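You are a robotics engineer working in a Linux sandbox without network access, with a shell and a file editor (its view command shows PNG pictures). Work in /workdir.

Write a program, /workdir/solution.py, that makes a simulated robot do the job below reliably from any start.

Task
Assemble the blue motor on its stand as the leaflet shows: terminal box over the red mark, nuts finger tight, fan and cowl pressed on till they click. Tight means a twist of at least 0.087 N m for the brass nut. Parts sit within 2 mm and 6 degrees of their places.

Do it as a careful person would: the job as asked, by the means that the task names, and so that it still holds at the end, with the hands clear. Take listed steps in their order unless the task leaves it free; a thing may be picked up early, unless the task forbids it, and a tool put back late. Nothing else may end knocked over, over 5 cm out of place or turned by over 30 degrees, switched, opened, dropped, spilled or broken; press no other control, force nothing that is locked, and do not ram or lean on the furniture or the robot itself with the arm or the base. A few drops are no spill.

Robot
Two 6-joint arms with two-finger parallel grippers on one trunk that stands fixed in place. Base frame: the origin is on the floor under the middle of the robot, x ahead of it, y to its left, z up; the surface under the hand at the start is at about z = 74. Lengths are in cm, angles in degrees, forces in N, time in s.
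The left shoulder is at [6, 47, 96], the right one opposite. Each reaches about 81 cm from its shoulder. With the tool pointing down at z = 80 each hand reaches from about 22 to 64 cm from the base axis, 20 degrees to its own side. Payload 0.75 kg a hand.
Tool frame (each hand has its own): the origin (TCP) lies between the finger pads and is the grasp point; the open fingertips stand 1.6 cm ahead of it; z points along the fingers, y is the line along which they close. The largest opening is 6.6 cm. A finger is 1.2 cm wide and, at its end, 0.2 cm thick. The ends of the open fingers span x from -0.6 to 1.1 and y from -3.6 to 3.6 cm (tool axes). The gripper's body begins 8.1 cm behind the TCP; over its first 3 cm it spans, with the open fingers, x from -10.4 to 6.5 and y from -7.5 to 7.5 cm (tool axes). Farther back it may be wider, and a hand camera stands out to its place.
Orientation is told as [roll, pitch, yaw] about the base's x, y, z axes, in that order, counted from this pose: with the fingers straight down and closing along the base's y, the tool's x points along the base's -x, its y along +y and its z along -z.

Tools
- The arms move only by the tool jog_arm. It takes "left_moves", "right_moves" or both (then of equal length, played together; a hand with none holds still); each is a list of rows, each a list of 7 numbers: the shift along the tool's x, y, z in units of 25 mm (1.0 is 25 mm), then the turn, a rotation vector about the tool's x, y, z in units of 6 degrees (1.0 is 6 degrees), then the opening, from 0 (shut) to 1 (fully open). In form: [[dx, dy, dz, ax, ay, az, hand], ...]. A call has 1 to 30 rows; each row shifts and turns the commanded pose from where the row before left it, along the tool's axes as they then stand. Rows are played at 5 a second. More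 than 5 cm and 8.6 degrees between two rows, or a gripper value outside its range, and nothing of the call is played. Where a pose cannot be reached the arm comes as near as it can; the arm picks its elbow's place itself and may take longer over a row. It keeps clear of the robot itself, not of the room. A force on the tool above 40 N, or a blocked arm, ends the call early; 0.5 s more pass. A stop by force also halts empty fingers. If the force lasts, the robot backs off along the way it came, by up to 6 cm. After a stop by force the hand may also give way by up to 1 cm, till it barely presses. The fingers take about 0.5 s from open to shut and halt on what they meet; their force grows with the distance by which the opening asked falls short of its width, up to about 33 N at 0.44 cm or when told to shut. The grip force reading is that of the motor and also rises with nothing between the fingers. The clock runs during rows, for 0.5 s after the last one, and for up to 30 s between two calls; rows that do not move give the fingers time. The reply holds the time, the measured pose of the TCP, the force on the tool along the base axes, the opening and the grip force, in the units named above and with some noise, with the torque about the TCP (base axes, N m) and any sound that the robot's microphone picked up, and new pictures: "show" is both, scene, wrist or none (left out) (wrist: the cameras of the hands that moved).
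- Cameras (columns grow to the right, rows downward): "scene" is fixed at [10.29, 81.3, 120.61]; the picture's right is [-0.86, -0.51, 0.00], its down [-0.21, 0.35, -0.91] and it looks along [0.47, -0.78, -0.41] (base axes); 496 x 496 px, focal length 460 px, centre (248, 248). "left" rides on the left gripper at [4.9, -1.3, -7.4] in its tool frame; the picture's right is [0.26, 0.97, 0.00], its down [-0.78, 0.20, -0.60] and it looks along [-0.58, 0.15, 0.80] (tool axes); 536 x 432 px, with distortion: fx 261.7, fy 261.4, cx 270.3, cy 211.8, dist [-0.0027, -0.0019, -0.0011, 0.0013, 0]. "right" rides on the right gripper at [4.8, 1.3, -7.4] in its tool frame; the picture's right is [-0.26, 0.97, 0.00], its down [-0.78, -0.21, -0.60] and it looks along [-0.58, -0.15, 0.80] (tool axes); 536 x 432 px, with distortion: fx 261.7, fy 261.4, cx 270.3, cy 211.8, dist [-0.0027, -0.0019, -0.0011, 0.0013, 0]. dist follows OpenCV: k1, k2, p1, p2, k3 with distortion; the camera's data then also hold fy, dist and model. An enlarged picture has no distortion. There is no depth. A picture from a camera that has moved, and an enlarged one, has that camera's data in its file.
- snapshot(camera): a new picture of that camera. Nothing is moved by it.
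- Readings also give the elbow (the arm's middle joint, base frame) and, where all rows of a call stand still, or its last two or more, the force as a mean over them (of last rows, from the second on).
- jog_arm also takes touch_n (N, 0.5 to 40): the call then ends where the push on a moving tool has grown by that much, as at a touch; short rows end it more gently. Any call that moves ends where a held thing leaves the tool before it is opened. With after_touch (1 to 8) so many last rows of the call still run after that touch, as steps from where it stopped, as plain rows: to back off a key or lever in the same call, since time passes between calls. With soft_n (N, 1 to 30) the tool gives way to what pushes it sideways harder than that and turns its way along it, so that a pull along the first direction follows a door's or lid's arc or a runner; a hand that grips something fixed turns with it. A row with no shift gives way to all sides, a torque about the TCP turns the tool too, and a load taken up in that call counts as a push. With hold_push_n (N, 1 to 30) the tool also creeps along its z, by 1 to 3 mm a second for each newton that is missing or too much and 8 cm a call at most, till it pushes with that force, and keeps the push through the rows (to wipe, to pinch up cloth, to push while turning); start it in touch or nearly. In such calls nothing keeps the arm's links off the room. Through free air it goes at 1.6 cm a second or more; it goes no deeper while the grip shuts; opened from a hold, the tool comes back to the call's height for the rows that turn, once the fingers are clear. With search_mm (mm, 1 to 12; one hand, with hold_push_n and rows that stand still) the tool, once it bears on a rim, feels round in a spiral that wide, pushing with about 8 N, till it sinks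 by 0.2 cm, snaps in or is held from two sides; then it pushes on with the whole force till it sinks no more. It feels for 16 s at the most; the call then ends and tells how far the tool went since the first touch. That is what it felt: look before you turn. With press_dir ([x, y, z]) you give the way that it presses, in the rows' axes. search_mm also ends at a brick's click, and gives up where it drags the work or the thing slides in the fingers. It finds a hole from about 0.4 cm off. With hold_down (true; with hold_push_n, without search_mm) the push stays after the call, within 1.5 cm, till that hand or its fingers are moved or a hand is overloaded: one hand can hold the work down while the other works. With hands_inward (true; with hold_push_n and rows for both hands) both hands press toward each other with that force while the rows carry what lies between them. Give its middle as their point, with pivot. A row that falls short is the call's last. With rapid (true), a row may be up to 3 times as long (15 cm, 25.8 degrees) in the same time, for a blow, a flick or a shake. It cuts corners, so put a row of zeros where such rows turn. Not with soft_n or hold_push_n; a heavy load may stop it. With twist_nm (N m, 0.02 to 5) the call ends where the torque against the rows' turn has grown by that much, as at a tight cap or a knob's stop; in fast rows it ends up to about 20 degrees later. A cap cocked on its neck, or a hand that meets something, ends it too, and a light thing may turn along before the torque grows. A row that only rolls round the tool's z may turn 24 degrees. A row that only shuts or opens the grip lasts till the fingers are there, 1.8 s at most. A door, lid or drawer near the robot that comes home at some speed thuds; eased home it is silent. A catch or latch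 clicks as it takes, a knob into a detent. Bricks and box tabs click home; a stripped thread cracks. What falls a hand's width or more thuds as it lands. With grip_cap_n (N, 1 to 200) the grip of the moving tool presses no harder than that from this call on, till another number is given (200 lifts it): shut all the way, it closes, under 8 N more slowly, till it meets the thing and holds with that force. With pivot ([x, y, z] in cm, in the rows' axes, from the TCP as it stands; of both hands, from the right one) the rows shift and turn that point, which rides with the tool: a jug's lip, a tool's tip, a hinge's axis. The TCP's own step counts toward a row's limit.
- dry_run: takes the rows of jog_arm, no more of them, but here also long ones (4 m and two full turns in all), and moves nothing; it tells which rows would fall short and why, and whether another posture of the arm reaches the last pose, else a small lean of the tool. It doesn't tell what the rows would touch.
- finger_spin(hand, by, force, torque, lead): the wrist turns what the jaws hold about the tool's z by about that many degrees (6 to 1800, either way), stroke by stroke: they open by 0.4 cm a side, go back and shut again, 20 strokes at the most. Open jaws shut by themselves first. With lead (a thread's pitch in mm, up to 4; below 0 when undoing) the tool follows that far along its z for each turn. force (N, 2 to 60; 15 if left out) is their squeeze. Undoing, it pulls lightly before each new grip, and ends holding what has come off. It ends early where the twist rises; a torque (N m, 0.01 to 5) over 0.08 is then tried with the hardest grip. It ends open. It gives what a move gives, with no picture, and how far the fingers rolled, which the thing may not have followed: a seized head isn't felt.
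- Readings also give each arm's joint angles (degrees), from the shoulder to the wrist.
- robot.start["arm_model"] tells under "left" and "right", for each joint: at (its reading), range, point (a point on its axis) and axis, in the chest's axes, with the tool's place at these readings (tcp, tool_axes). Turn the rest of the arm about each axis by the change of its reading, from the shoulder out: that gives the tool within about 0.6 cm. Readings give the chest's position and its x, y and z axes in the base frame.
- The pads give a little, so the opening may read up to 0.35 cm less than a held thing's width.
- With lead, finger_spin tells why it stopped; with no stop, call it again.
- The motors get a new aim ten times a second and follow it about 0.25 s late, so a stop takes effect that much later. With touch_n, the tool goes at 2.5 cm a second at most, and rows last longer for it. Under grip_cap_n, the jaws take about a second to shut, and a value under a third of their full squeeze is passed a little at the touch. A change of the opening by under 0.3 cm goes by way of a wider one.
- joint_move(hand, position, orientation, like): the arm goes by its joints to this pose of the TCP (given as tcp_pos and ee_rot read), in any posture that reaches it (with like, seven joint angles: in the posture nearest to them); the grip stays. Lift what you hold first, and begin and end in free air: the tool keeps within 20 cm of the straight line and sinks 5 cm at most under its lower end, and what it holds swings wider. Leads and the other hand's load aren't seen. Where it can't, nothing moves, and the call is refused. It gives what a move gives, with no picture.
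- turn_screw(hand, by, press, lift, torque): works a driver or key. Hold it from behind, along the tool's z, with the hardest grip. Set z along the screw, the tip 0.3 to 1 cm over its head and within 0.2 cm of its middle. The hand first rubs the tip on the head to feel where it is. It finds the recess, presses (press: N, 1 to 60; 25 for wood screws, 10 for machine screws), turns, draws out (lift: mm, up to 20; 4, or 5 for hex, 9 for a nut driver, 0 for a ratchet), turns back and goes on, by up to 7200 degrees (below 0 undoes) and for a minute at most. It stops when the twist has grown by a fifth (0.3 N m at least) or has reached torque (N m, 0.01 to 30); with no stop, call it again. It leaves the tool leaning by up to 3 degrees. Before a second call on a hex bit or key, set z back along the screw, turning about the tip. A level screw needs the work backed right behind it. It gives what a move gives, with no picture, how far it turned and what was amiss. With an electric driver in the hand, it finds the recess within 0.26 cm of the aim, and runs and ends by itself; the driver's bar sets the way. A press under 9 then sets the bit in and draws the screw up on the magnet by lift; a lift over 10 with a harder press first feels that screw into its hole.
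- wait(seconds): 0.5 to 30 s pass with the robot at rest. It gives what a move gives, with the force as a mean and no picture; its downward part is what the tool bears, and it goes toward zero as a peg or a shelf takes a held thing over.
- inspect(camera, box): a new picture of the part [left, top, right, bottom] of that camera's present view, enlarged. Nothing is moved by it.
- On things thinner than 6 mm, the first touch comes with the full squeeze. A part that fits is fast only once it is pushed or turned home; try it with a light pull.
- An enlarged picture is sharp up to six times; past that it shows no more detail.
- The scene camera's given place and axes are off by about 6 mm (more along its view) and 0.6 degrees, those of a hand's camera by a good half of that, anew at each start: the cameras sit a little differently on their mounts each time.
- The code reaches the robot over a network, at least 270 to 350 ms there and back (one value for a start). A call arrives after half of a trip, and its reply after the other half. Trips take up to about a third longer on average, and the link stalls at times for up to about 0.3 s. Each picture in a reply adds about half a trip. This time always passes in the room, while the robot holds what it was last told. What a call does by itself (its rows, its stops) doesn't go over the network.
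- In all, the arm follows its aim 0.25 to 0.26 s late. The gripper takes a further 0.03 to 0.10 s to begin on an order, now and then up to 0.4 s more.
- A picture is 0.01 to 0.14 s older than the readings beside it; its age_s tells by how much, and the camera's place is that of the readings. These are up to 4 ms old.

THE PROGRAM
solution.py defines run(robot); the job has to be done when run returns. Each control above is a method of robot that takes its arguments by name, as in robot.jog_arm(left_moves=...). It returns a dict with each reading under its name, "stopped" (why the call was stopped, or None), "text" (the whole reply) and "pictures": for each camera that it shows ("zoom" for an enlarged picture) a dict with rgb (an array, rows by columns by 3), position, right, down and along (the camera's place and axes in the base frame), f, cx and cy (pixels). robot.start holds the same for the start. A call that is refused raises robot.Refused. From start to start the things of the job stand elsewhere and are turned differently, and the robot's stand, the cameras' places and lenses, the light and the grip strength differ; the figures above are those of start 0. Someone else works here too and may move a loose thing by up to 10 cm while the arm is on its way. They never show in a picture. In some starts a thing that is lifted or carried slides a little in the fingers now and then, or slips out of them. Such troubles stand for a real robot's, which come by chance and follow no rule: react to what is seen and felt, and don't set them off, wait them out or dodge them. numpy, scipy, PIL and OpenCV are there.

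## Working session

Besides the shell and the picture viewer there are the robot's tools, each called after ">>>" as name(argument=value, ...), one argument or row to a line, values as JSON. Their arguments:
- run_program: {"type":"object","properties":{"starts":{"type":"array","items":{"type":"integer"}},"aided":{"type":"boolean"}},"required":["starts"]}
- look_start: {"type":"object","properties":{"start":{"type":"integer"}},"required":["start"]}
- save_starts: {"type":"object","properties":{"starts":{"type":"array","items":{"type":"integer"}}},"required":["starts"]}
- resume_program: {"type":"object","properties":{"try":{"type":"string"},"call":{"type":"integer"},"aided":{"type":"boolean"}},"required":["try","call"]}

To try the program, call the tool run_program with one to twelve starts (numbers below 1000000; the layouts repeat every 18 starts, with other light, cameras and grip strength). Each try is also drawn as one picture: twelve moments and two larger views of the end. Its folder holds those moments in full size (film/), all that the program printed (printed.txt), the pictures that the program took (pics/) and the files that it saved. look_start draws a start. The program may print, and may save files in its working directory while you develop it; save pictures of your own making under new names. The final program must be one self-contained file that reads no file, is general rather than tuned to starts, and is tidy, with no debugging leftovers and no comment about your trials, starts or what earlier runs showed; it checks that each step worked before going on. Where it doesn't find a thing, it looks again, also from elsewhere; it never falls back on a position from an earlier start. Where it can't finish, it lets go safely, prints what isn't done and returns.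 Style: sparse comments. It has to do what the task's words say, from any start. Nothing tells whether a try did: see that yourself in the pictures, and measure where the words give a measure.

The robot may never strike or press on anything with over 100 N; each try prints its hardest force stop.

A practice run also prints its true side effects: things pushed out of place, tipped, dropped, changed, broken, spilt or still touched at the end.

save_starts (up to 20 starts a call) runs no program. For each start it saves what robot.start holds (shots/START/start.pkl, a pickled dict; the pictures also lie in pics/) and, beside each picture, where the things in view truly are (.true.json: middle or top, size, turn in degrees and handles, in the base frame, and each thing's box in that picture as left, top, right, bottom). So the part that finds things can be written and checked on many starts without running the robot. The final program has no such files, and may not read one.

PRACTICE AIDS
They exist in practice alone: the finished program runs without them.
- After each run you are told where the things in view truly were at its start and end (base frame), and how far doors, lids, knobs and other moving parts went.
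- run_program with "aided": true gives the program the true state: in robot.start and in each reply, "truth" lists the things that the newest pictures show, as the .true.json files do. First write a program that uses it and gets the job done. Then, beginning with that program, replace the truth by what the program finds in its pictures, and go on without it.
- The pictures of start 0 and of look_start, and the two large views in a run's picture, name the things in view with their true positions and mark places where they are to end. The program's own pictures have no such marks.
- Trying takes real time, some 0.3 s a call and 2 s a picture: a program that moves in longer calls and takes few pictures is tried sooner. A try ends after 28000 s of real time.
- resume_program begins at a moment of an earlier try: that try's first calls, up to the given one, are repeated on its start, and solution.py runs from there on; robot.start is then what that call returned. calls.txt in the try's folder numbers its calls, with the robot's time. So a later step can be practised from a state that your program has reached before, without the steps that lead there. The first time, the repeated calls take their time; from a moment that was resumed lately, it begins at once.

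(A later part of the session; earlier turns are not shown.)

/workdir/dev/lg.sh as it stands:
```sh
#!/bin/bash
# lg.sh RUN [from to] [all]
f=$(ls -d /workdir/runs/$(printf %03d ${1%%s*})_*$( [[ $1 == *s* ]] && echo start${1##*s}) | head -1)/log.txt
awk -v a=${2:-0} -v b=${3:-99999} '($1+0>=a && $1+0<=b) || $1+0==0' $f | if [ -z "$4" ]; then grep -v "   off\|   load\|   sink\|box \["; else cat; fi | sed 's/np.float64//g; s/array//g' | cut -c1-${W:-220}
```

```bash
cd /workdir && dev/lg.sh 46s7 56 84 all | grep -v "   load" | cut -c1-150; cat dev/ov.py; python dev/ov.py 46s7 55-84 3 460
```

```text
57   fit left spacer 0.64/1.00 d [ 0.08  0.08  0.   -0.04  0.2  -0.03]
57    off [-0.06  0.15 -2.09] [ 0.03  0.53 -0.34] 2.60
58    off [ 0.06  0.09 -0.83] [ 0.02  0.6  -0.4 ] 3.40
59    off [ 0.11  0.06 -0.37] [-0.04  0.42 -0.4 ] 3.30
60    off [ 0.13 -0.05  0.04] [-0.08  0.33 -0.42] 1.20
61 gap 2.38 for 2.50
63   fit left spacer 0.76/0.79 d [-0.02  0.04  0.06 -1.28 -1.11  0.01]
63 taken [-0.09  0.04 -0.1   1.12 -1.08  0.4 ] [ 1.  -0.5 -5.8]
63 bring 3.07 150
65   fit left spacer 0.75/0.80 stand 0.67/0.35 d [-0.07 -0.02  0.    0.87 -0.58 -0.07]
65    off [ 0.18  0.17 -0.77] [-0.95  0.69  0.33] 1.80
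66    off [ 0.23  0.11 -0.12] [-0.65 -0.35 -0.18] 0.60
67   fit left spacer 0.80/0.78 stand 0.66/0.34 d [ 0.    0.    0.02  1.13  0.41 -0.03]
67    off [ 0.2   0.07 -1.  ] [-1.73 -0.72 -0.17] 0.60
68    off [0.15 0.07 0.05] [-0.43 -0.64 -0.15] 2.00
69    off [-0.03  0.03 -1.  ] [-0.27 -0.19 -0.12] -5.00
70    off [-0.03  0.04 -0.86] [-0.09  0.01 -0.15] -1.80
71    off [ 0.04  0.02 -0.37] [-0.08  0.03 -0.18] -2.30
72    off [-0.07  0.04 -0.5 ] [ 0.13  0.25 -0.19] -1.70
73    off [-0.23  0.05 -0.53] [ 0.4   0.55 -0.2 ] -1.10
74    off [-0.01  0.02  0.04] [ 0.25  0.39 -0.23] 0.90
74 === CK hover real 106 cpu 24 clock 147.80
74    sink 0.33 [ 11.4 -10.7   0.9] [-0.01 -0.02]
75    sink 0.32 [ 9.7 -9.   1.8] [ 0.04 -0.05]
76    sink 0.32 [10.2 -8.6  4. ] [ 0.04 -0.05]
77    sink 0.31 [ 7.2 -7.5  5.5] [ 0.1  -0.08]
78    sink 0.31 [ 7.4 -8.1  6.3] [ 0.1  -0.08]
79    sink 0.31 [ 6.6 -7.3  8.1] [ 0.1  -0.08]
79    sink 0.31 [ 6.6 -7.3  8.1] [49.33  7.81]
80   fit left spacer 0.79/0.77 stand 0.49/0.18 d [-0.05  0.04  0.03 -0.9   0.13  0.03]
80 down 1.09
81    sink 0.34 [ 3.8 -3.5  4.6] [49.22  7.89]
82    sink 0.34 [-5.2  4.9  6.8] [49.22  7.89]
83    sink 0.34 [-5.7  5.   8. ] [49.27  7.85]
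84   fit left spacer 0.79/0.78 stand 0.54/0.18 d [-0.01  0.    0.01 -0.15  0.46 -0.02]
84 down 1.11
"""ov.py run from to [cols] [w] [filter] -> /tmp/a.png ; or ov.py run n1,n2,.."""
import sys,glob,pickle,io
from PIL import Image
sys.path.insert(0,'/workdir/dev'); from ld import *
a=sys.argv[1:]; d=glob.glob('/workdir/runs/%03d_*%s'%(int(a[0].split('s')[0]),'start'+a[0].split('s')[1] if 's' in a[0] else ''))[0]; L=pickle.load(open(d+'/log.pkl','rb')); O=L['ov']; F=picfiles(d,L)
if '-' in a[1]: lo,hi=map(int,a[1].split('-')); ns=range(lo,hi+1)
else: ns=list(map(int,a[1].split(',')))
sel={}
for n,t,b in O:
    if n in ns and (len(a)<5 or a[4] in t): sel[n,t if t.startswith('det') else '']=Image.open(io.BytesIO(b))
if len(a)<5:
  for n in ns:
    if not any(k[0]==n for k in sel):
        if n in F: sel[n,'']=lab(np.array(Image.open(F[n]).convert('RGB')),n)
print(len(sel)); mont([sel[k] for k in sorted(sel)][:30],'/tmp/a.png',int(a[2]) if len(a)>2 else 4,int(a[3]) if len(a)>3 else 340)
7
```

View /tmp/a.png

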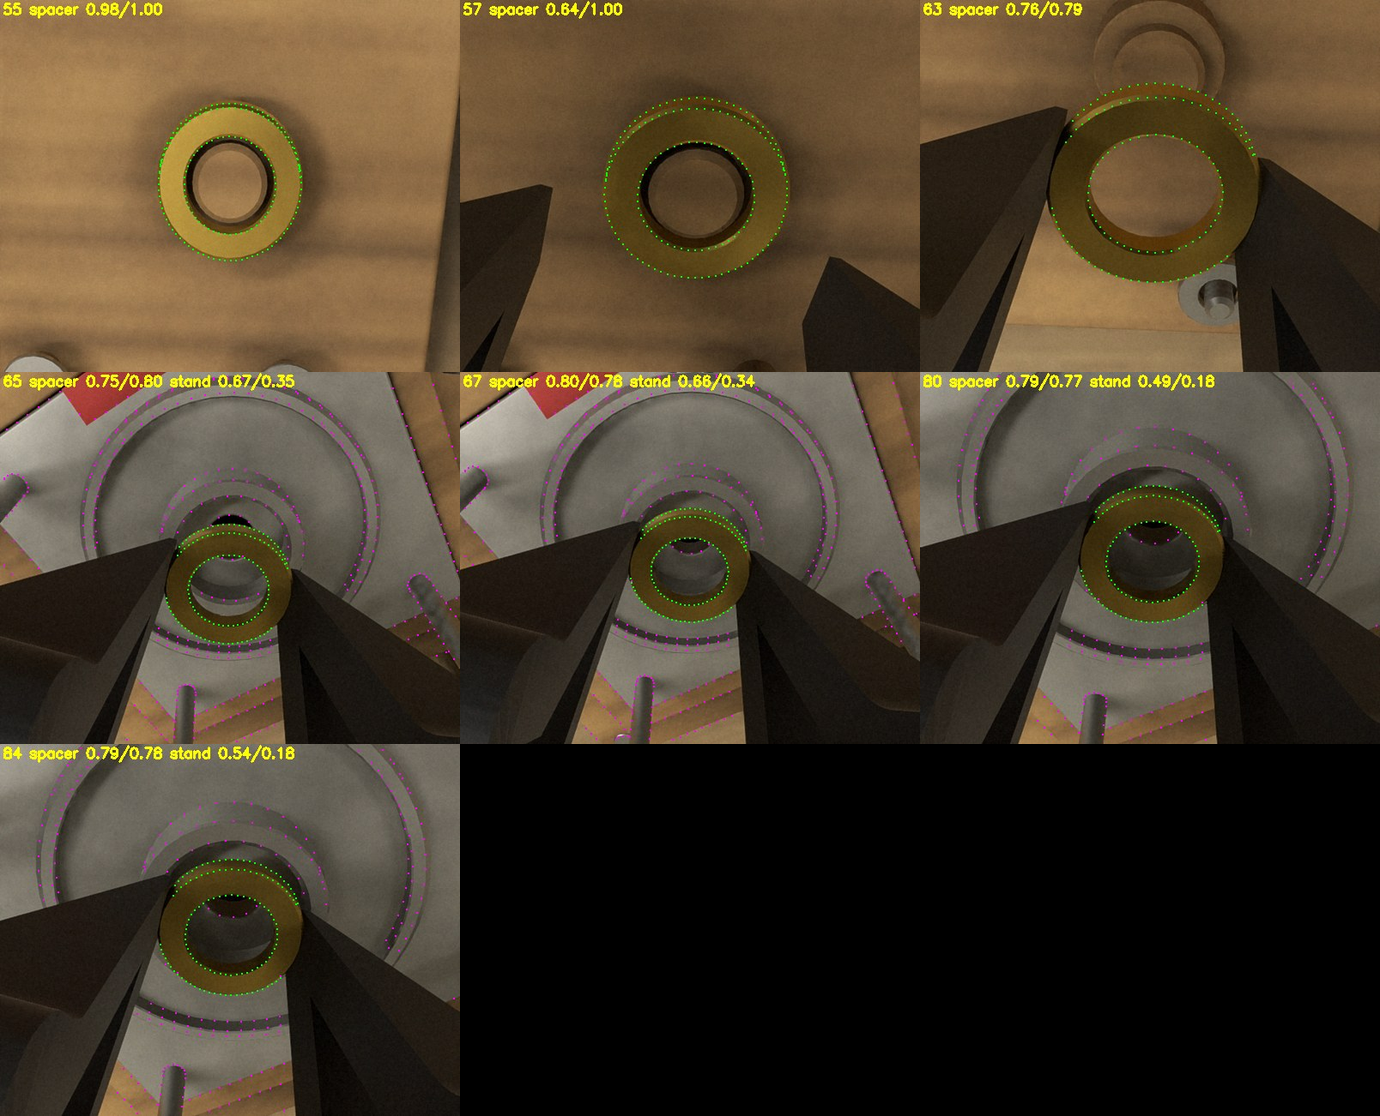

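```bash
cd /workdir && dev/lg.sh 46s5 87 270 | cut -c1-170 | grep -v "fit left beari 0.[6-9]./0... stand"
```

```text
87 === CK step 1 bearing real 117 cpu 25 clock 162.20
87 plan bearing 4.48 left 4.00 [0.  0.  0.4]
91   fit left bearin 0.88/1.00 d [ 0.15 -0.02  0.03 -0.11 -0.18  0.18]
93   fit left bearin 0.87/1.00 d [ 0.01  0.03  0.    0.01  0.09 -0.12]
98 gap 2.45 for 2.60
100   fit left bearin 0.88/0.83 d [ 0.01  0.01  0.02 -0.05 -0.08  0.  ]
100 taken [-0.09  0.01 -0.06  0.07  0.02  0.7 ] [ 0.  -0.7 -5.3]
100 bring 3.10 210
102   fit left bearin 0.82/0.83 stand 0.73/0.29 spacer 0.83/0.36 d [-0.06 -0.05  0.    0.17 -0.25 -0.01]
105   fit left bearin 0.87/0.81 stand 0.66/0.27 spacer 0.86/0.15 d [-0.01  0.    0.01 -0.31  0.04  0.01]
108 === CK hover real 138 cpu 26 clock 199.10
112   fit left bearin 0.88/0.81 stand 0.53/0.17 spacer 0.96/0.06 d [-0.03 -0.01  0.03 -0.09  0.37 -0.  ]
112 down 0.34
115   fit left bearin 0.88/0.80 stand 0.43/0.17 spacer 0.69/0.08 d [-0.01 -0.01  0.01 -0.2   0.31  0.  ]
115 down 0.34
118   fit left bearin 0.88/0.80 stand 0.49/0.17 spacer 0.81/0.08 d [-0.01 -0.    0.    0.08  0.08  0.  ]
118 down 0.37
120   fit left bearin 0.87/0.80 stand 0.51/0.17 spacer 0.71/0.08 d [-0.   -0.   -0.   -0.11  0.32  0.  ]
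120 down 0.36
121 bring 3.65 210
123   fit left bearin 0.80/0.82 stand 0.69/0.30 spacer 0.86/0.43 d [-0.03  0.01 -0.04  0.56 -0.43  0.02]
129   fit left bearin 0.87/0.81 stand 0.65/0.27 spacer 0.84/0.28 d [ 0.01 -0.01  0.   -0.25  0.18 -0.02]
133 === CK hover real 182 cpu 28 clock 245.10
137   fit left bearin 0.87/0.81 stand 0.48/0.17 spacer 0.77/0.10 d [-0.04 -0.    0.03 -0.    0.49 -0.02]
137 down 0.41
141   fit left bearin 0.88/0.81 stand 0.47/0.17 spacer 0.72/0.12 d [-0.03 -0.    0.02 -0.21  0.24 -0.01]
141 down 0.44
143   fit left bearin 0.88/0.81 stand 0.52/0.17 spacer 0.84/0.12 d [-0.02  0.    0.02 -0.11 -0.47  0.01]
143 down 0.44
145   fit left bearin 0.84/0.81 stand 0.49/0.17 spacer 0.78/0.13 d [ 0.02 -0.    0.   -0.57 -1.88  0.04]
145 down 0.45
146 bring 3.69 165
150   fit left bearin 0.81/0.85 stand 0.68/0.37 spacer 0.92/0.38 d [ 0.01  0.01 -0.35 -3.26 -4.82 -0.08]
153   fit left bearin 0.89/0.84 stand 0.61/0.36 spacer 0.72/0.20 d [ 0.02 -0.01 -0.02  0.07 -0.4   0.02]
156 === CK hover real 223 cpu 30 clock 290.00
160   fit left bearin 0.93/0.79 stand 0.51/0.19 d [-0.02  0.02  0.03  0.38  0.38  0.01]
160 down 0.08
163 === CK leg real 231 cpu 30 clock 300.60
164   fit left bearin 0.96/0.94 stand 0.57/0.21 spacer 0.88/0.09 d [ 0.02 -0.05  0.08  0.11  0.08 -0.01]
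164 SITS bearing 0.96 0.98 0.94 [-0.02  0.05  0.08 -0.11 -0.08 -0.  ]
165 === CK step 2 rotor real 233 cpu 31 clock 302.40
165 plan rotor 4.55 left 25.00 [ 0.   0.  -3.4]
167   fit left rotor 0.79/1.00 d [ 0.   -0.07 -0.02 -0.04  0.02 -0.02]
169   fit left rotor 0.76/0.92 d [ 0.03  0.04  0.04 -0.04 -0.02  0.02]
175 gap 1.35 for 1.00
176 TROUBLE the fingers missed the rotor
176 === CK step 2 rotor real 242 cpu 31 clock 322.00
176 plan rotor 4.55 left 25.00 [ 0.   0.  -3.4]
180   fit left rotor 0.77/1.00 d [-0.03 -0.03 -0.02  0.03 -0.03  0.01]
182   fit left rotor 0.79/0.94 d [ 0.03  0.02  0.04 -0.07 -0.02  0.02]
187 gap 1.35 for 1.00
188 TROUBLE the fingers missed the rotor
188 === CK step 2 rotor real 252 cpu 31 clock 342.20
188 plan rotor 4.55 left 25.00 [ 0.   0.  -3.4]
190   fit left rotor 0.78/1.00 d [-0.05 -0.03 -0.03  0.03 -0.02 -0.03]
192   fit left rotor 0.76/0.93 d [ 0.03  0.01  0.03 -0.03  0.02 -0.01]
197 gap 0.95 for 1.00
199   fit left rotor 0.79/0.90 d [-0.06  0.1  -0.17  0.52  0.34  0.  ]
199 taken [ 0.31  0.02  0.13 -0.09  0.64  0.04] [-6.5  4.6 -5.7]
199 bring 2.26 165
201   fit left rotor 0.78/0.87 stand 0.36/0.04 d [ 0.12  0.01 -0.05  0.02 -0.18 -0.04]
214 TROUBLE the rotor is not seen in the fingers
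215 === CK step 2 rotor real 286 cpu 32 clock 395.10
215 bring 2.18 330
217   fit left rotor 0.68/0.65 d [  1.56  -2.86   0.73 -14.76  -7.98   0.07]
224 plan rotor 1.86 left 8.00 [ 0.   0.  -3.4]
228   fit left rotor 0.85/1.00 d [-0.05  0.02 -0.08  0.05 -0.08  0.26]
230   fit left rotor 0.82/1.00 d [ 0.04  0.01 -0.07  0.03 -0.04 -0.13]
235 gap 1.35 for 1.00
236 TROUBLE the fingers missed the rotor
236 === CK step 2 rotor real 307 cpu 33 clock 436.00
236 plan rotor 1.85 left 8.00 [ 0.   0.  -3.4]
238   fit left rotor 0.86/1.00 d [-0.03 -0.02 -0.02  0.08  0.02  0.14]
240   fit left rotor 0.81/1.00 d [ 0.01  0.03 -0.    0.02  0.05  0.11]
245 gap 0.95 for 1.00
247   fit left rotor 0.84/0.74 stand 0.84/0.35 d [ 0.12  0.07  0.09  0.37 -0.2   0.07]
247 taken [ 0.07  0.02  0.02 -0.02  0.28  0.19] [ 1.1 -2.7 -8.1]
247 bring 1.16 165
249   fit left rotor 0.84/0.41 stand 0.73/0.43 bearin 0.73/0.79 d [ 0.01  0.09 -0.   -0.05  0.14  0.23]
253   fit left rotor 0.84/0.54 stand 0.68/0.41 bearin 0.92/0.45 d [-0.   -0.01  0.01 -0.01  0.07  0.05]
256 === CK hover real 328 cpu 35 clock 471.50
266   fit left rotor 0.67/0.72 stand 0.70/0.57 d [-0.24  0.24 -0.03  1.66  1.39  0.05]
266 down 0.00
268 === CK leg real 345 cpu 35 clock 491.30
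269   fit left rotor 0.66/1.00 stand 0.69/0.61 d [ 0.04 -0.1  -0.03  0.12 -0.01 -0.01]
269 SITS rotor 0.66 0.66 1.00 [-0.04  0.1  -0.03 -0.12  0.01 -0.  ]
270 === CK step 3 stator real 346 cpu 35 clock 493.20
270 legs [('right', ([33.88,  4.9 ]), -169), ('left', ([33.88,  4.9 ]), -169)] []
```

```bash
cd /workdir && dev/lg.sh 46s2 50 400 | cut -c1-170 | grep -v "fit left \(beari\|spacer\)" | head -90
```

```text
52 edge 0.39 22.80
52 lacking []
53 === CK step 0 spacer ring real 85 cpu 26 clock 113.00
53 plan spacer ring 1.98 left 0.00 [0. 0. 0.]
61 gap 2.41 for 2.50
63 taken [-0.04  0.03 -0.04  1.04  0.37  0.7 ] [ 0.   0.3 -3.9]
63 bring 2.45 135
71 === CK hover real 106 cpu 27 clock 146.50
75 down 0.93
78 === CK leg real 113 cpu 27 clock 156.60
79 SITS spacer ring 0.90 0.98 0.74 [-0.07 -0.02 -0.09 -0.13 -0.32 -0.  ]
80 === CK step 1 bearing real 115 cpu 27 clock 158.50
80 plan bearing 3.30 left 0.00 [0.  0.  0.4]
90 gap 2.45 for 2.60
92 taken [-0.14  0.01 -0.06  0.01 -0.14 -0.36] [ 1.6 -0.6 -5.3]
92 bring 2.19 195
114 === CK hover real 152 cpu 28 clock 217.20
119 down 0.32
122 === CK leg real 161 cpu 29 clock 228.80
123 SITS bearing 0.97 0.98 0.95 [-0.02  0.01  0.05 -0.18  0.82 -0.  ]
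124 === CK step 2 rotor real 163 cpu 29 clock 230.80
124 plan rotor 3.13 left 16.00 [ 0.   0.  -3.4]
128   fit left rotor 0.79/1.00 d [ 0.03 -0.04 -0.   -0.01  0.01 -0.04]
130   fit left rotor 0.80/1.00 d [-0.   -0.03 -0.02 -0.02  0.04  0.11]
135 gap 1.33 for 1.00
136 TROUBLE the fingers missed the rotor
136 === CK step 2 rotor real 172 cpu 29 clock 251.30
136 plan rotor 3.15 left 16.00 [ 0.   0.  -3.4]
138   fit left rotor 0.79/1.00 d [-0.02  0.05  0.01  0.06 -0.01 -0.  ]
140   fit left rotor 0.80/1.00 d [ 0.01 -0.03 -0.03  0.    0.    0.04]
146 gap 1.33 for 1.00
147 TROUBLE the fingers missed the rotor
147 === CK step 2 rotor real 180 cpu 29 clock 270.40
147 plan rotor 3.14 left 16.00 [ 0.   0.  -3.4]
149   fit left rotor 0.79/1.00 d [ 0.01  0.01  0.02  0.03 -0.    0.  ]
151   fit left rotor 0.81/1.00 d [-0.   -0.02 -0.03 -0.04  0.02 -0.23]
157 gap 0.95 for 1.00
159   fit left rotor 0.86/0.72 d [ 0.05 -0.03  0.04  0.28  0.52  0.  ]
159 taken [-0.09 -0.01  0.15  0.15  0.41  0.31] [-1.9  0.1 -6.5]
159 bring 1.53 165
161   fit left rotor 0.90/0.68 stand 0.78/0.13 d [0.05 0.07 0.01 0.11 0.07 0.02]
165 TROUBLE the rotor is not seen in the fingers
166 === CK step 2 rotor real 206 cpu 31 clock 313.00
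166 bring 1.48 330
168   fit left rotor 0.47/0.42 d [  1.14  -2.64   0.25 -12.65  -4.53  -1.96]
181   ! jog_arm heard: thud
182 plan rotor 0.46 left 0.00 [ 0.   0.  -3.4]
186 TROUBLE the rotor is no longer where it was
187 === CK step 2 rotor real 229 cpu 31 clock 352.10
242 TROUBLE the rotor was not found
243 === CK step 2 rotor real 415 cpu 114 clock 568.90
298 TROUBLE the rotor was not found
301 END real 587 cpu 176 clock 766.70
```

```bash
cd /workdir; dev/lg.sh 46s5 199 217 all | cut -c1-150; dev/lg.sh 46s2 159 182 all | cut -c1-150;  python dev/ov.py 46s5 192-217 3 460
```

```text
199    load 0 0 0.79 0.97 0.89
199    load 1 0 0.81 0.97 0.90
199    load 1 6 0.81 0.97 0.90
199    load 1 -6 0.80 0.97 0.90
199   fit left rotor 0.79/0.90 d [-0.06  0.1  -0.17  0.52  0.34  0.  ]
199 taken [ 0.31  0.02  0.13 -0.09  0.64  0.04] [-6.5  4.6 -5.7]
199 bring 2.26 165
201    load 0 0 0.78 0.95 0.87
201    load 1 0 0.77 0.95 0.87
201    load 1 6 0.78 0.95 0.88
201    load 1 -6 0.77 0.95 0.87
201   fit left rotor 0.78/0.87 stand 0.36/0.04 d [ 0.12  0.01 -0.05  0.02 -0.18 -0.04]
201    off [-7.24 -0.08 -2.13] [ 0.51  0.74 -0.  ] -0.60
203    off [-0.57 -0.68  0.56] [-1.27 -1.   -0.13] -2.10
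204    off [-0.32 -0.72 -0.11] [-1.76 -1.48  0.06] -8.20
205    off [-0.03 -0.79 -0.74] [-2.15 -1.95  0.48] -8.40
206    off [-0.31 -0.66 -1.01] [ 0.46  0.63 -0.8 ] -3.70
207    off [ 0.02  0.6  -0.96] [-0.    0.15  0.71] -4.10
208    off [-0.32  0.26 -1.08] [0.74 0.4  0.16] -1.60
209    off [-0.1  -0.06 -0.88] [ 0.14  0.43 -0.23] -2.10
210    off [ 0.1  -0.06 -0.33] [ 0.07  0.36 -0.24] -2.30
211    off [-0.11 -0.05 -0.35] [ 0.34  0.64 -0.24] -0.70
212    off [-0.11 -0.06 -0.16] [ 0.36  0.76 -0.26] 0.00
213    off [ 0.17 -0.07  0.28] [ 0.2   0.49 -0.33] -1.50
214    load 0 0 0.19 0.05 0.75
214    load 1 0 0.17 0.20 0.78
214    load 1 6 0.21 0.25 0.69
214    load 1 -6 0.41 0.28 0.66
214 TROUBLE the rotor is not seen in the fingers
215 === CK step 2 rotor real 286 cpu 32 clock 395.10
215 bring 2.18 330
217    load 0 0 0.10 0.05 0.75
217    load 1 0 0.44 0.35 0.67
217    load 1 6 0.18 0.28 0.70
217    load 1 -6 0.73 0.70 0.65
217   fit left rotor 0.68/0.65 d [  1.56  -2.86   0.73 -14.76  -7.98   0.07]
217    off [-4.03  0.23 -1.69] [19.76 10.55 -0.2 ] 0.00
159    load 0 0 0.86 0.74 0.71
159    load 1 0 0.86 0.74 0.72
159    load 1 6 0.84 0.74 0.73
159    load 1 -6 0.85 0.75 0.72
159   fit left rotor 0.86/0.72 d [ 0.05 -0.03  0.04  0.28  0.52  0.  ]
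159 taken [-0.09 -0.01  0.15  0.15  0.41  0.31] [-1.9  0.1 -6.5]
159 bring 1.53 165
161    load 0 0 0.90 0.84 0.67
161    load 1 0 0.89 0.84 0.67
161    load 1 6 0.89 0.84 0.68
161    load 1 -6 0.89 0.84 0.68
161   fit left rotor 0.90/0.68 stand 0.78/0.13 d [0.05 0.07 0.01 0.11 0.07 0.02]
161    off [-7.25 -0.13 -0.24] [-0.69 -0.88 -0.05] -3.20
163    off [-1.12 -0.76 -0.33] [-0.92 -0.76 -1.28] -4.00
164    off [-0.18 -0.21  0.07] [-1.02 -0.85 -1.45] -4.70
165    load 0 0 0.09 0.16 0.67
165    load 1 0 0.18 0.18 0.50
165    load 1 6 0.10 0.04 0.60
165    load 1 -6 0.30 0.05 0.44
165 TROUBLE the rotor is not seen in the fingers
166 === CK step 2 rotor real 206 cpu 31 clock 313.00
166 bring 1.48 330
168    load 0 0 0.06 0.04 0.58
168    load 1 0 0.18 0.04 0.46
168    load 1 6 0.16 0.05 0.53
168    load 1 -6 0.52 0.05 0.42
168   fit left rotor 0.47/0.42 d [  1.14  -2.64   0.25 -12.65  -4.53  -1.96]
168    off [-3.72  0.4  -1.4 ] [17.89  7.2   1.71] -0.60
169    off [-0.65  0.06 -0.53] [ 0.06 -0.58  1.63] -1.70
170    off [ 0.63 -0.11  1.57] [-1.83 -0.97 -0.14] -4.70
171    off [ 0.48 -0.08  0.49] [-1.43 -0.85 -0.2 ] -7.80
171    sink 1.41 [ 0.5 -3.6 -7.8] [30.63 -2.54]
172    sink 1.16 [  7.  -15.8  -4.2] [30.72 -2.69]
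173    sink 0.97 [  5.6 -14.   -4.5] [30.7  -2.65]
174    sink 1.01 [  5.3 -10.6  -3.4] [30.78 -2.81]
175    sink 0.89 [  5.5 -12.   -3.3] [30.8  -2.88]
176    sink 0.65 [  5.4 -11.2  -4.7] [30.77 -2.79]
177    sink 0.50 [  4.2 -10.   -3.5] [30.8  -2.84]
178    sink 0.44 [ 4.7 -9.1 -3.1] [30.84 -2.94]
179    sink 0.25 [ 4.4 -9.4 -3.2] [30.85 -2.91]
180    sink 0.09 [  4.5 -12.1  -1.5] [30.83 -2.85]
181   ! jog_arm heard: thud
182 plan rotor 0.46 left 0.00 [ 0.   0.  -3.4]
5
```

View /tmp/a.png

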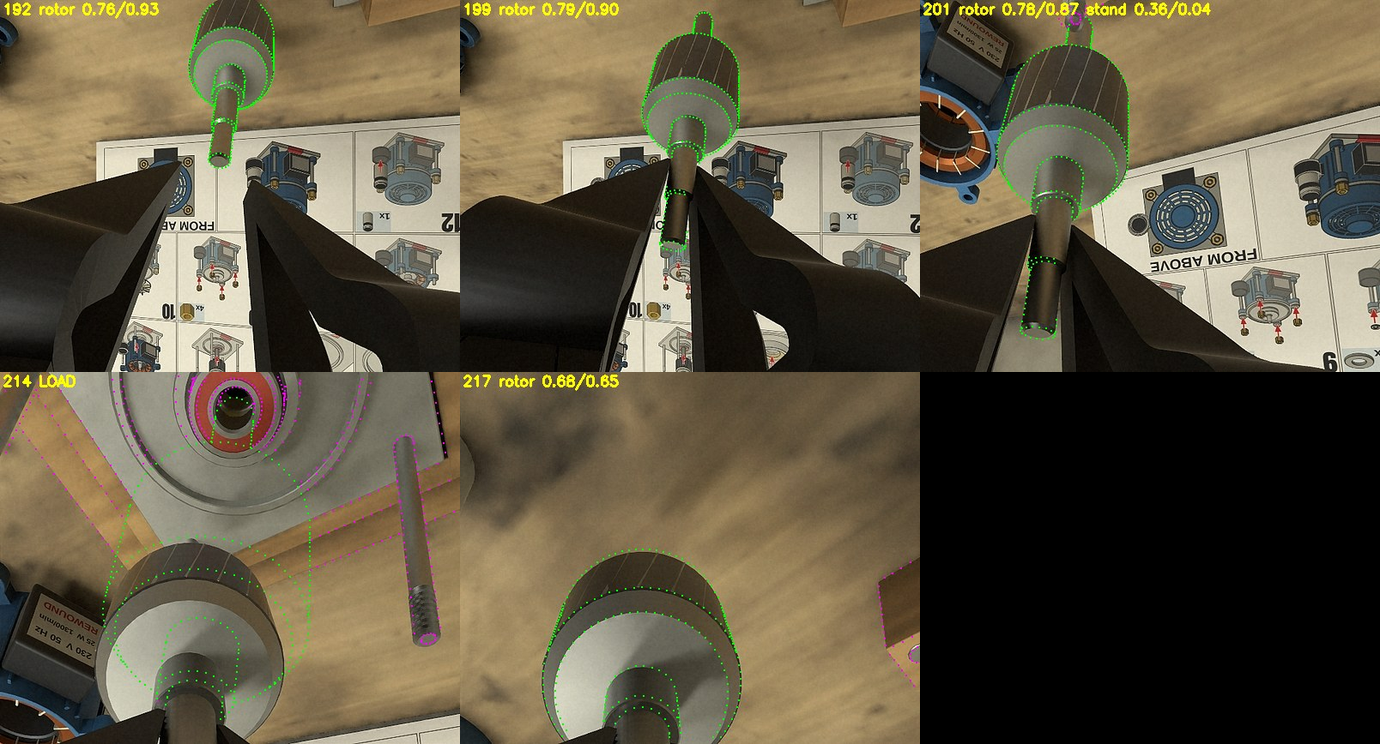

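```bash
cd /workdir && awk '$1>=193 && $1<=207' runs/046_start5/moves.txt | cut -c1-200; echo; awk '$1>=153 && $1<=164' runs/046_start2/moves.txt | cut -c1-200; dev/lg.sh 46s5 169 175 all | cut -c1-150; dev/lg.sh 46s2 130 135 all | cut -c1-150
```

```text
193 l rows 13 tcp [61.95 12.75 87.59] lag [ 0.12 -0.72  0.42 -0.1  -0.69 -0.03] q [31. 53. 45. -1. 60.  2.] gap 2.60 F [ 1. -0.  3.] M [0.13 0.2  0.01] 
194 l rows 7 tcp [61.88 12.77 86.47] lag [ 0.14 -0.66  0.28 -0.1  -0.61 -0.02] q [31. 53. 46. -1. 58.  2.] gap 2.60 F [ 1. -1.  2.] M [ 0.1   0.19 -0.02] 
195 l rows 4 tcp [61.9  12.78 86.01] lag [ 0.17 -0.56  0.12 -0.11 -0.48  0.02] q [31. 53. 47. -1. 57.  2.] gap 2.60 F [ 1. -0.  4.] M [0.07 0.19 0.03] 
196 l rows 4 tcp [61.88 12.76 85.66] lag [ 0.17 -0.47  0.08 -0.08 -0.5  -0.08] q [31. 53. 47. -1. 57.  3.] gap 2.60 F [1. 0. 2.] M [ 0.09  0.2  -0.03] 
197 l rows 1 tcp [62.   12.74 85.68] lag [ 0.2  -0.46 -0.02 -0.06 -0.05 -0.07] q [31. 53. 47. -1. 56.  3.] gap 0.95 F [ 1. -0.  5.] M [ 0.13  0.24 -0.01] 
198 l rows 7 tcp [62.32 12.5  88.2 ] lag [ 0.02 -2.24 -0.09  0.01 -0.61  0.04] q [31. 54. 41. -1. 62.  2.] gap 0.95 F [-6.  5. -6.] M [-0.12 -0.2   0.01] 
200 l rows 26 tcp [55.46  3.06 94.36] lag [ 0.09 -0.63 -0.79  0.17 -0.11 -0.23] q [41. 53. 32.  2. 71. -4.] gap 0.95 F [ 0. -1. -1.] M [0.22 0.16 0.01] 
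203 l rows 33 tcp [51.24  7.53 91.71] lag [ 0.53 -2.21 -0.55  0.31 -0.3   0.05] q [40. 37. 66.  2. 55. -5.] gap 0.95 F [ 9. -7. -2.] M [0.3  0.15 0.01] 
204 l rows 4 tcp [51.18  7.63 92.38] lag [ 0.14 -3.04 -0.78  0.11 -0.45  0.06] q [40. 36. 65.  2. 58. -5.] gap 0.95 F [ 3. -2. -8.] M [-0.07 -0.12 -0.02] 
205 l rows 4 tcp [51.1   7.79 93.  ] lag [ 0.24 -2.89 -1.14 -0.12 -0.19  0.45] q [40. 36. 64.  3. 59. -6.] gap 0.95 F [ 3. -3. -8.] M [-0.02 -0.18  0.04] 
206 l rows 5 tcp [50.69  8.06 93.29] lag [ 0.69 -2.53 -0.7   0.07 -0.18  0.05] q [40. 33. 71.  2. 53. -4.] gap 0.95 F [12. -8. -4.] M [0.19 0.14 0.  ] 
207 l rows 6 tcp [49.7   7.24 93.25] lag [-0.05 -2.05 -0.56  0.23 -0.68 -0.04] q [41. 33. 70.  2. 53. -5.] gap 0.95 F [ 4. -4. -4.] M [0.13 0.08 0.  ] 

153 l rows 8 tcp [61.55 17.99 87.84] lag [-0.18 -0.7  -0.15  0.11 -0.48 -0.03] q [28. 51. 46. -2. 66. -5.] gap 2.58 F [ 2. -0.  2.] M [ 0.15  0.16 -0.02] 
154 l rows 8 tcp [61.55 18.   86.84] lag [-0.05 -0.58  0.17  0.01 -0.59  0.22] q [28. 51. 48. -2. 64. -5.] gap 2.58 F [2. 0. 2.] M [0.11 0.13 0.  ] 
155 l rows 5 tcp [61.33 18.09 85.92] lag [ 0.02 -0.25 -0.73  0.16 -0.09 -0.07] q [28. 52. 47. -2. 66. -5.] gap 2.58 F [-5.  2.  1.] M [ 0.18  0.11 -0.01] 
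156 l rows 3 tcp [61.36 18.05 85.55] lag [ 0.12 -0.27 -0.86  0.07 -0.15 -0.02] q [28. 53. 46. -2. 66. -5.] gap 2.58 F [-8.  4.  0.] M [0.09 0.1  0.04] 
157 l rows 1 tcp [61.41 17.98 85.6 ] lag [ 0.05 -0.36 -0.62  0.2  -0.18 -0.15] q [28. 53. 46. -2. 66. -5.] gap 0.95 F [-10.   6.   1.] M [-0.08 -0.1   0.  ] 
158 l rows 7 tcp [61.57 17.87 87.88] lag [-0.11 -2.06 -0.87  0.13 -0.21 -0.09] q [28. 53. 41. -2. 71. -5.] gap 0.95 F [-2.  0. -6.] M [-0.06 -0.17  0.  ] 
160 l rows 27 tcp [55.51  8.29 92.27] lag [ 0.1  -2.57 -0.36  0.15 -0.24 -0.2 ] q [ 38.  54.  32.  -0.  80. -10.] gap 0.95 F [ 12. -11.  -3.] M [0.14 0.04 0.01] 
163 l rows 32 tcp [51.03 12.56 92.37] lag [ 0.71 -2.73  0.09  0.36 -0.61 -0.22] q [38. 35. 66. -1. 64. -9.] gap 0.95 F [10. -6. -4.] M [0.22 0.11 0.04] 
164 l rows 7 tcp [49.97 12.69 91.98] lag [ 0.83 -2.94  0.26  0.31 -0.68 -0.2 ] q [38. 33. 70. -1. 62. -8.] gap 0.95 F [12. -7. -5.] M [0.2  0.09 0.07] 
169   fit left rotor 0.76/0.92 d [ 0.03  0.04  0.04 -0.04 -0.02  0.02]
169    off [ 0.09 -0.11 -4.26] [-0.42 -0.14  0.09] 2.30
170    off [-0.03 -0.15 -1.98] [-0.46 -0.12  0.02] 3.20
171    off [ 0.03 -0.1  -0.87] [-0.45 -0.11  0.02] 2.60
172    off [ 0.02  0.   -0.29] [-0.52 -0.22  0.02] 1.80
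173    off [-0.01  0.08 -0.18] [-0.45 -0.11  0.03] 2.90
174    off [-0.05  0.08  0.03] [-0.43 -0.09  0.03] 2.60
175 gap 1.35 for 1.00
130   fit left rotor 0.80/1.00 d [-0.   -0.03 -0.02 -0.02  0.04  0.11]
130    off [ 0.09  0.08 -4.42] [-0.08 -0.26  0.22] 0.80
131    off [ 0.05  0.07 -1.95] [-0.19 -0.39  0.13] 1.80
132    off [-0.05  0.05 -0.98] [-0.1  -0.23  0.15] 2.50
133    off [ 0.05  0.05 -0.27] [-0.21 -0.4   0.12] 1.80
134    off [0.09 0.05 0.1 ] [-0.25 -0.6   0.13] 1.50
135 gap 1.33 for 1.00
```

```bash
cd /workdir && dev/lg.sh 46s5 514 553 all | cut -c1-150 | grep -v "   load"; dev/lg.sh 46s5 782 803 all | cut -c1-150;  python dev/ov.py 46s5 526,528,533,548,552,786,788,796,799 3 460
```

```text
514 === CK step 9 washer real 693 cpu 58 clock 927.50
514 plan washer 5.95 left 20.00 [-3.68  3.68  7.18]
516   fit left washer 0.87/1.00 d [ 0.16 -0.01 -0.    0.03  0.01  0.01]
518   fit left washer 0.90/1.00 d [ 0.05  0.03  0.   -0.03 -0.07 -0.01]
518    off [ 0.06  0.09 -1.99] [ 0.21 -0.03 -0.04] 2.90
519    off [ 0.15  0.01 -0.77] [ 0.08 -0.2   0.02] 3.40
520    off [ 0.2   0.01 -0.27] [-0.07 -0.38  0.01] 2.70
521    off [0.21 0.04 0.05] [-0.18 -0.53  0.1 ] 2.50
522    off [ 0.25  0.05 -0.95] [-0.16 -0.63  0.12] -5.10
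523    off [ 0.22  0.06 -0.98] [-0.13 -0.55  0.22] 0.60
524    off [-0.08  0.04 -0.77] [ 0.17 -0.27  0.17] 3.70
525    off [-0.25  0.01 -0.56] [0.38 0.07 0.28] 3.30
526    off [-0.2   0.01 -0.37] [0.52 0.24 0.37] 2.90
527    off [-0.03 -0.02 -0.01] [0.54 0.23 0.28] 2.20
528 gap 1.25 for 1.36
530   fit left washer 0.90/0.71 d [-0.02  0.03 -0.03 -1.59  0.48 -0.03]
530 taken [ 0.04  0.02 -0.05  1.28  0.26 -0.89] [ 0.6  0.5 -5.6]
530 bring 3.07 165
534   fit left washer 0.96/0.71 stator 0.50/0.04 end sh 0.48/0.21 d [ 0.    0.05 -0.09 -0.31  0.45  0.14]
534    off [ 0.12  0.08 -0.45] [-0.01 -0.81  0.09] -0.60
535    off [ 0.03 -0.12 -0.18] [-0.06 -0.2   0.11] 2.00
536    off [ 0.02 -0.08 -0.1 ] [-0.04 -0.21  0.03] 1.80
537   fit left washer 0.94/0.70 stator 0.60/0.04 end sh 0.56/0.21 d [ 0.01  0.01 -0.   -0.11  0.27  0.01]
537    off [-0.02 -0.02 -0.93] [ 0.1  -0.47  0.02] 1.80
538    off [ 0.03 -0.07 -0.48] [ 0.14 -0.41  0.01] 1.50
539    off [ 0.    0.04 -0.25] [ 0.21 -0.34  0.02] 1.50
540    off [-0.03  0.05 -0.17] [ 0.23 -0.21 -0.  ] 3.20
541    off [0.05 0.05 0.17] [ 0.15 -0.4   0.02] 1.30
541 === CK hover real 721 cpu 60 clock 973.10
541    sink 0.38 [-0.2  1.3  1.3] [-0.07 -0.  ]
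542    sink 0.13 [ 1.2 -1.5  2.1] [-0.04 -0.05]
543    sink 0.11 [ 3.4 -2.8  7.3] [-0.01 -0.09]
544    sink 0.10 [ 1.1 -0.6  7.1] [ 0.01 -0.08]
545    sink -0.04 [ 1.7 -1.8  6.5] [ 0.14 -0.09]
545    sink 0.23 [ 1.7 -1.8  6.5] [53.89  3.93]
546    sink 0.13 [ 3.2 -2.   6.8] [53.91  3.96]
547    sink -0.05 [ 1.2 -1.4  9.1] [53.92  3.99]
548   fit left washer 0.62/0.58 end sh 0.64/0.15 d [-0.34  0.25 -0.29 -3.79 -4.35  0.14]
548 down -0.01
551 === CK leg real 755 cpu 60 clock 988.00
552   fit left washer 0.21/0.84 end sh 0.64/0.12 d [ 0.02 -0.04 -0.01  1.17  1.46 -0.  ]
552 SITS washer 0.21 0.62 0.84 [-0.01  0.04 -0.01 -1.17 -1.46 -0.  ]
553 === CK step 10 nut real 757 cpu 60 clock 989.90
553 plan nut 3.53 left 8.00 [3.68 3.68 7.38]
782 === CK step 12 nut real 1684 cpu 67 clock 1433.50
782 plan nut 1.95 left 0.00 [ 3.68 -3.68  7.38]
786   fit left nut 0.94/1.00 d [ 0.12 -0.06  0.01 -0.05  0.06 -0.84]
788   fit left nut 0.90/1.00 d [ 0.05  0.01  0.02 -0.02 -0.04  0.38]
788    off [-0.06  0.14 -1.99] [0.17 0.06 0.43] 2.20
789    off [ 0.02 -0.06 -0.93] [0.13 0.06 0.42] 2.90
790    off [-0.   -0.03 -0.45] [0.2  0.11 0.42] 2.30
791    off [ 0.09 -0.05  0.06] [0.06 0.01 0.43] 2.80
792 gap 1.27 for 1.20
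794    load 0 0 0.88 0.97 0.74
794    load 1 0 0.88 0.97 0.74
794    load 1 6 0.88 0.97 0.74
794    load 1 -6 0.88 0.97 0.74
794   fit left nut 0.88/0.74 d [-0.03  0.07  0.05 -0.02 -0.05  0.07]
794 taken [-0.03  0.01 -0.15 -0.23  0.09 -0.48] [ 0.7 -0.9 -5.6]
794 bring 0.44 195
796    load 0 0 0.36 0.97 0.67
796    load 1 0 0.38 0.97 0.66
796    load 1 6 0.41 0.97 0.66
796    load 1 -6 0.39 0.97 0.67
796 TROUBLE the nut is not seen in the fingers
797 === CK step 12 nut real 1708 cpu 69 clock 1461.70
797 bring 0.85 0
799    load 0 0 0.37 0.97 0.66
799    load 1 0 0.36 0.97 0.66
799    load 1 6 0.39 0.97 0.67
799    load 1 -6 0.38 0.97 0.65
799 TROUBLE the nut is not seen in the fingers
800 === CK step 12 nut real 1714 cpu 70 clock 1468.20
800 bring 0.85 0
802    load 0 0 0.39 0.97 0.65
802    load 1 0 0.40 0.97 0.63
802    load 1 6 0.38 0.97 0.66
802    load 1 -6 0.42 0.97 0.63
802 TROUBLE the nut is not seen in the fingers
803 === CK step 12 nut real 1718 cpu 70 clock 1472.00
803 bring 0.85 0
6
```

View /tmp/a.png

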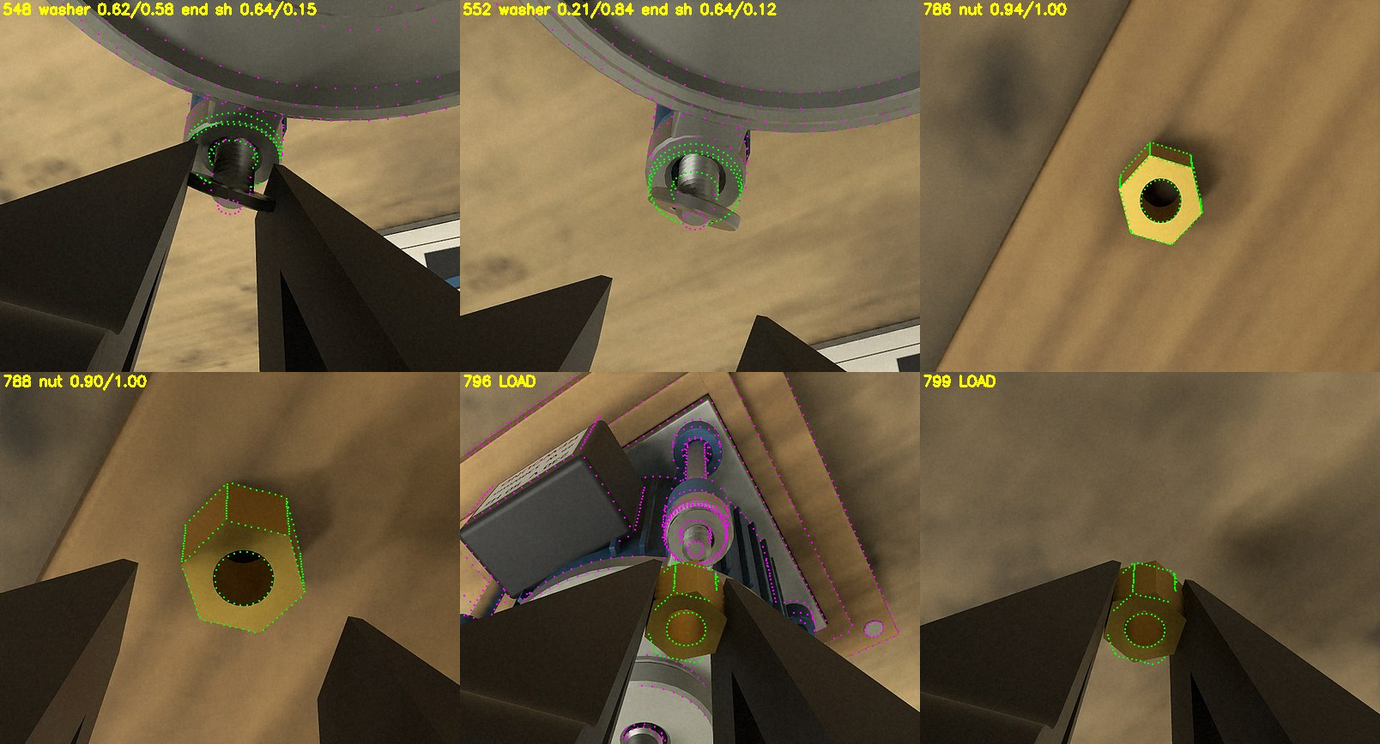

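```bash
cd /workdir && for r in "443 450" "475 482" "504 511" "573 581" "688 697" "76 84" "343 353" "412 421" "307 320" "256 267"; do dev/lg.sh 46s5 $r all | grep "sink\|down\|pull\|fit" | cut -c1-125; echo; done
```

```text
443    sink 0.62 [-1.9  1.9  2.2] [-0.05  0.07]
444    sink 0.20 [-2.3  2.5  1.3] [-0.03  0.07]
445    sink -0.01 [-5.3  5.1  1.2] [-0.02  0.07]
445    sink 0.26 [-5.3  5.1  1.2] [46.36  4.12]
446    sink 0.23 [-1.3  1.5  3. ] [46.46  4.04]
447    sink 0.02 [-0.6  1.4  3.9] [46.47  4.07]
448   fit left washer 0.85/0.53 stand 0.44/0.06 stator 0.46/0.09 end sh 0.66/0.08 d [-0.   -0.    0.01 -0.51 -0.46 -0.  ]
448 down 0.32

475    sink 0.66 [ 0.9 -0.5  3. ] [0.07 0.05]
476    sink 0.42 [ 1.4 -1.2  3.2] [0.07 0.06]
477    sink 0.18 [ 0.5 -0.2  3.4] [0.08 0.04]
478    sink -0.12 [ 1.1 -0.2  3.1] [0.05 0.09]
478    sink 0.15 [ 1.1 -0.2  3.1] [53.83 11.46]
479    sink -0.08 [ 3.3 -2.2  5.8] [53.79 11.47]
480   fit left washer 0.88/0.59 stand 0.54/0.09 stator 0.58/0.05 end sh 0.43/0.06 d [ 0.   -0.01  0.01 -0.07 -0.23 -0.03]
480 down 0.19

504    sink 0.36 [ 1.8 -0.7  2.8] [-0.03 -0.02]
505    sink 0.24 [-3.   2.2  1.1] [ 0.02 -0.04]
506    sink 0.11 [-0.6 -1.1  2.4] [0.01 0.04]
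507    sink -0.11 [-0.3 -0.7  2. ] [0.06 0.03]
507    sink 0.16 [-0.3 -0.7  2. ] [46.49 11.43]
508    sink -0.24 [ 2.8 -2.3  3.5] [46.5  11.47]
509   fit left washer 0.78/0.59 stand 0.55/0.11 stator 0.61/0.11 end sh 0.60/0.06 d [ 0.   -0.01  0.    0.4   0.01 -0.  ]
509 down 0.07

573    sink 0.61 [ 1.1 -1.5  2.8] [-0.06 -0.02]
574    sink 0.32 [ 1.8 -0.6  9.3] [0.01 0.03]
577 pull -0.00 [ 8.3 -7.7  4.8]

688    sink 0.33 [ 5.6 -3.2  4.7] [0.05 0.06]
689    sink 0.32 [ 6.1 -4.1  9.4] [0.07 0.05]
690    sink 0.31 [ 4.2 -3.1 11.7] [0.08 0.05]
693 pull 0.01 [-12.3   7.9  -5. ]

76    sink 0.40 [ 5.3 -5.1 -1.3] [-0.03 -0.01]
77    sink 0.42 [-0.1 -0.6 -0.1] [-0.03 -0.02]
78    sink 0.40 [ 0.2 -0.1  1.3] [ 0.04 -0.09]
79    sink 0.19 [ 6.7 -6.3  4.6] [ 0.06 -0.1 ]
80    sink 0.19 [ 7.7 -6.3  5.7] [ 0.09 -0.13]
80    sink 0.19 [ 7.7 -6.3  5.7] [50.16  7.62]
81    sink 0.19 [ 6.1 -5.4  7.7] [50.17  7.61]
82   fit left spacer 0.88/0.79 stand 0.59/0.19 d [ 0.02 -0.07 -0.14  1.96 -0.03  0.07]
82 down 0.80

343    sink 0.39 [ 3.4 -1.4  1.5] [-0.06 -0.  ]
344    sink 0.29 [ 1.7 -1.9  1.9] [-0.02 -0.07]
345    sink 0.00 [ 1.6 -0.9  2.6] [ 0.01 -0.06]
345    sink 3.33 [ 1.6 -0.9  2.6] [50.11  7.67]
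346    sink 2.65 [ 1.2 -1.9  2.2] [50.05  7.73]
347    sink 1.89 [-0.4 -0.3  2.5] [50.04  7.73]
348    sink 1.19 [1.4 0.1 2.6] [50.02  7.77]
349    sink 0.43 [ 1.4 -1.3  2.7] [50.05  7.76]
350    sink -0.07 [ 1.8 -1.5  2. ] [50.07  7.77]
351   fit left bearin 0.86/0.60 stand 0.57/0.03 stator 0.73/0.34 rotor 0.38/0.45 d [ 0.04 -0.04  0.01 -0.3  -0.32 -0.01]
351 down 0.01

412    sink 0.32 [ 6.1 -5.2  0.9] [-0.06  0.  ]
413    sink 0.11 [ 4.7 -4.3  0.8] [-0.05 -0.01]
414    sink 0.04 [ 3.5 -3.6  0.8] [-0.03 -0.04]
414    sink 2.94 [ 3.5 -3.6  0.8] [50.06  7.67]
415    sink 2.38 [ 2.9 -3.2  1. ] [50.15  7.61]
416    sink 1.69 [ 1.1 -0.1  0.7] [50.18  7.71]
417    sink 1.02 [-0.2 -0.5  2. ] [50.18  7.72]
418    sink 0.59 [-0.2  0.6  8.9] [50.19  7.72]
419   fit left end sh 0.66/0.72 stand 0.57/0.20 stator 0.61/0.11 rotor 0.62/0.16 d [-0.07  0.06 -0.01  1.92  1.4   0.02]
419 down 0.06

307    sink 0.50 [-0.5  1.  -6.4] [0.01 0.07]
308    sink 0.22 [-0.6 -0.2 -5.4] [-0.04 -0.05]
309    sink 0.16 [-0.3  1.5 -2.2] [ 0.04 -0.06]
310    sink -0.10 [ 1.2  0.  -5.7] [-0.02  0.03]
310    sink 6.85 [ 1.2  0.  -5.7] [50.1   7.74]
311    sink 5.83 [ 1.1  0.  -5.8] [50.1   7.75]
312    sink 4.94 [ 0.7 -0.6 -4.4] [50.08  7.78]
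313    sink 4.02 [ 1.  -0.7 -5.4] [50.08  7.82]
314    sink 3.02 [ 1.  -0.1 -5. ] [50.07  7.81]
315    sink 2.09 [ 2.4  0.  -5. ] [50.08  7.85]
316    sink 1.16 [ 1.2  0.  -4. ] [50.1   7.81]
317    sink 0.19 [ 1.5 -1.6 -5.5] [50.11  7.82]
318    sink 0.04 [ 2.  -1.  -4.7] [50.12  7.81]
319   fit left stator 0.66/0.63 stand 0.72/0.20 rotor 0.44/0.17 d [ 0.01  0.03 -0.02  0.29  0.04 -0.08]
319 down 0.81

256    sink 0.64 [ 2.3 -1.8 -0.4] [ 0.04 -0.09]
257    sink 0.26 [ 2.5 -2.8 -1. ] [-0.   -0.03]
258    sink -0.13 [ 3.2 -3.  -1.3] [-0.05  0.02]
258    sink 4.67 [ 3.2 -3.  -1.3] [50.07  7.74]
259    sink 3.87 [ 2.2 -0.8 -1.3] [50.09  7.72]
260    sink 3.02 [ 0.8 -0.9 -0.3] [50.16  7.68]
261    sink 1.94 [-1.1  1.9 -0.8] [50.1   7.78]
262    sink 1.05 [ 1.2 -0.9 -0.5] [50.11  7.74]
263    sink 0.53 [ 5.1 -4.1  8.4] [50.34  7.57]
264    sink 0.53 [ 1.7 -1.1  8.2] [50.39  7.52]
265    sink 0.54 [0.1 0.1 9.9] [50.43  7.46]
266   fit left rotor 0.67/0.72 stand 0.70/0.57 d [-0.24  0.24 -0.03  1.66  1.39  0.05]
266 down 0.00
```

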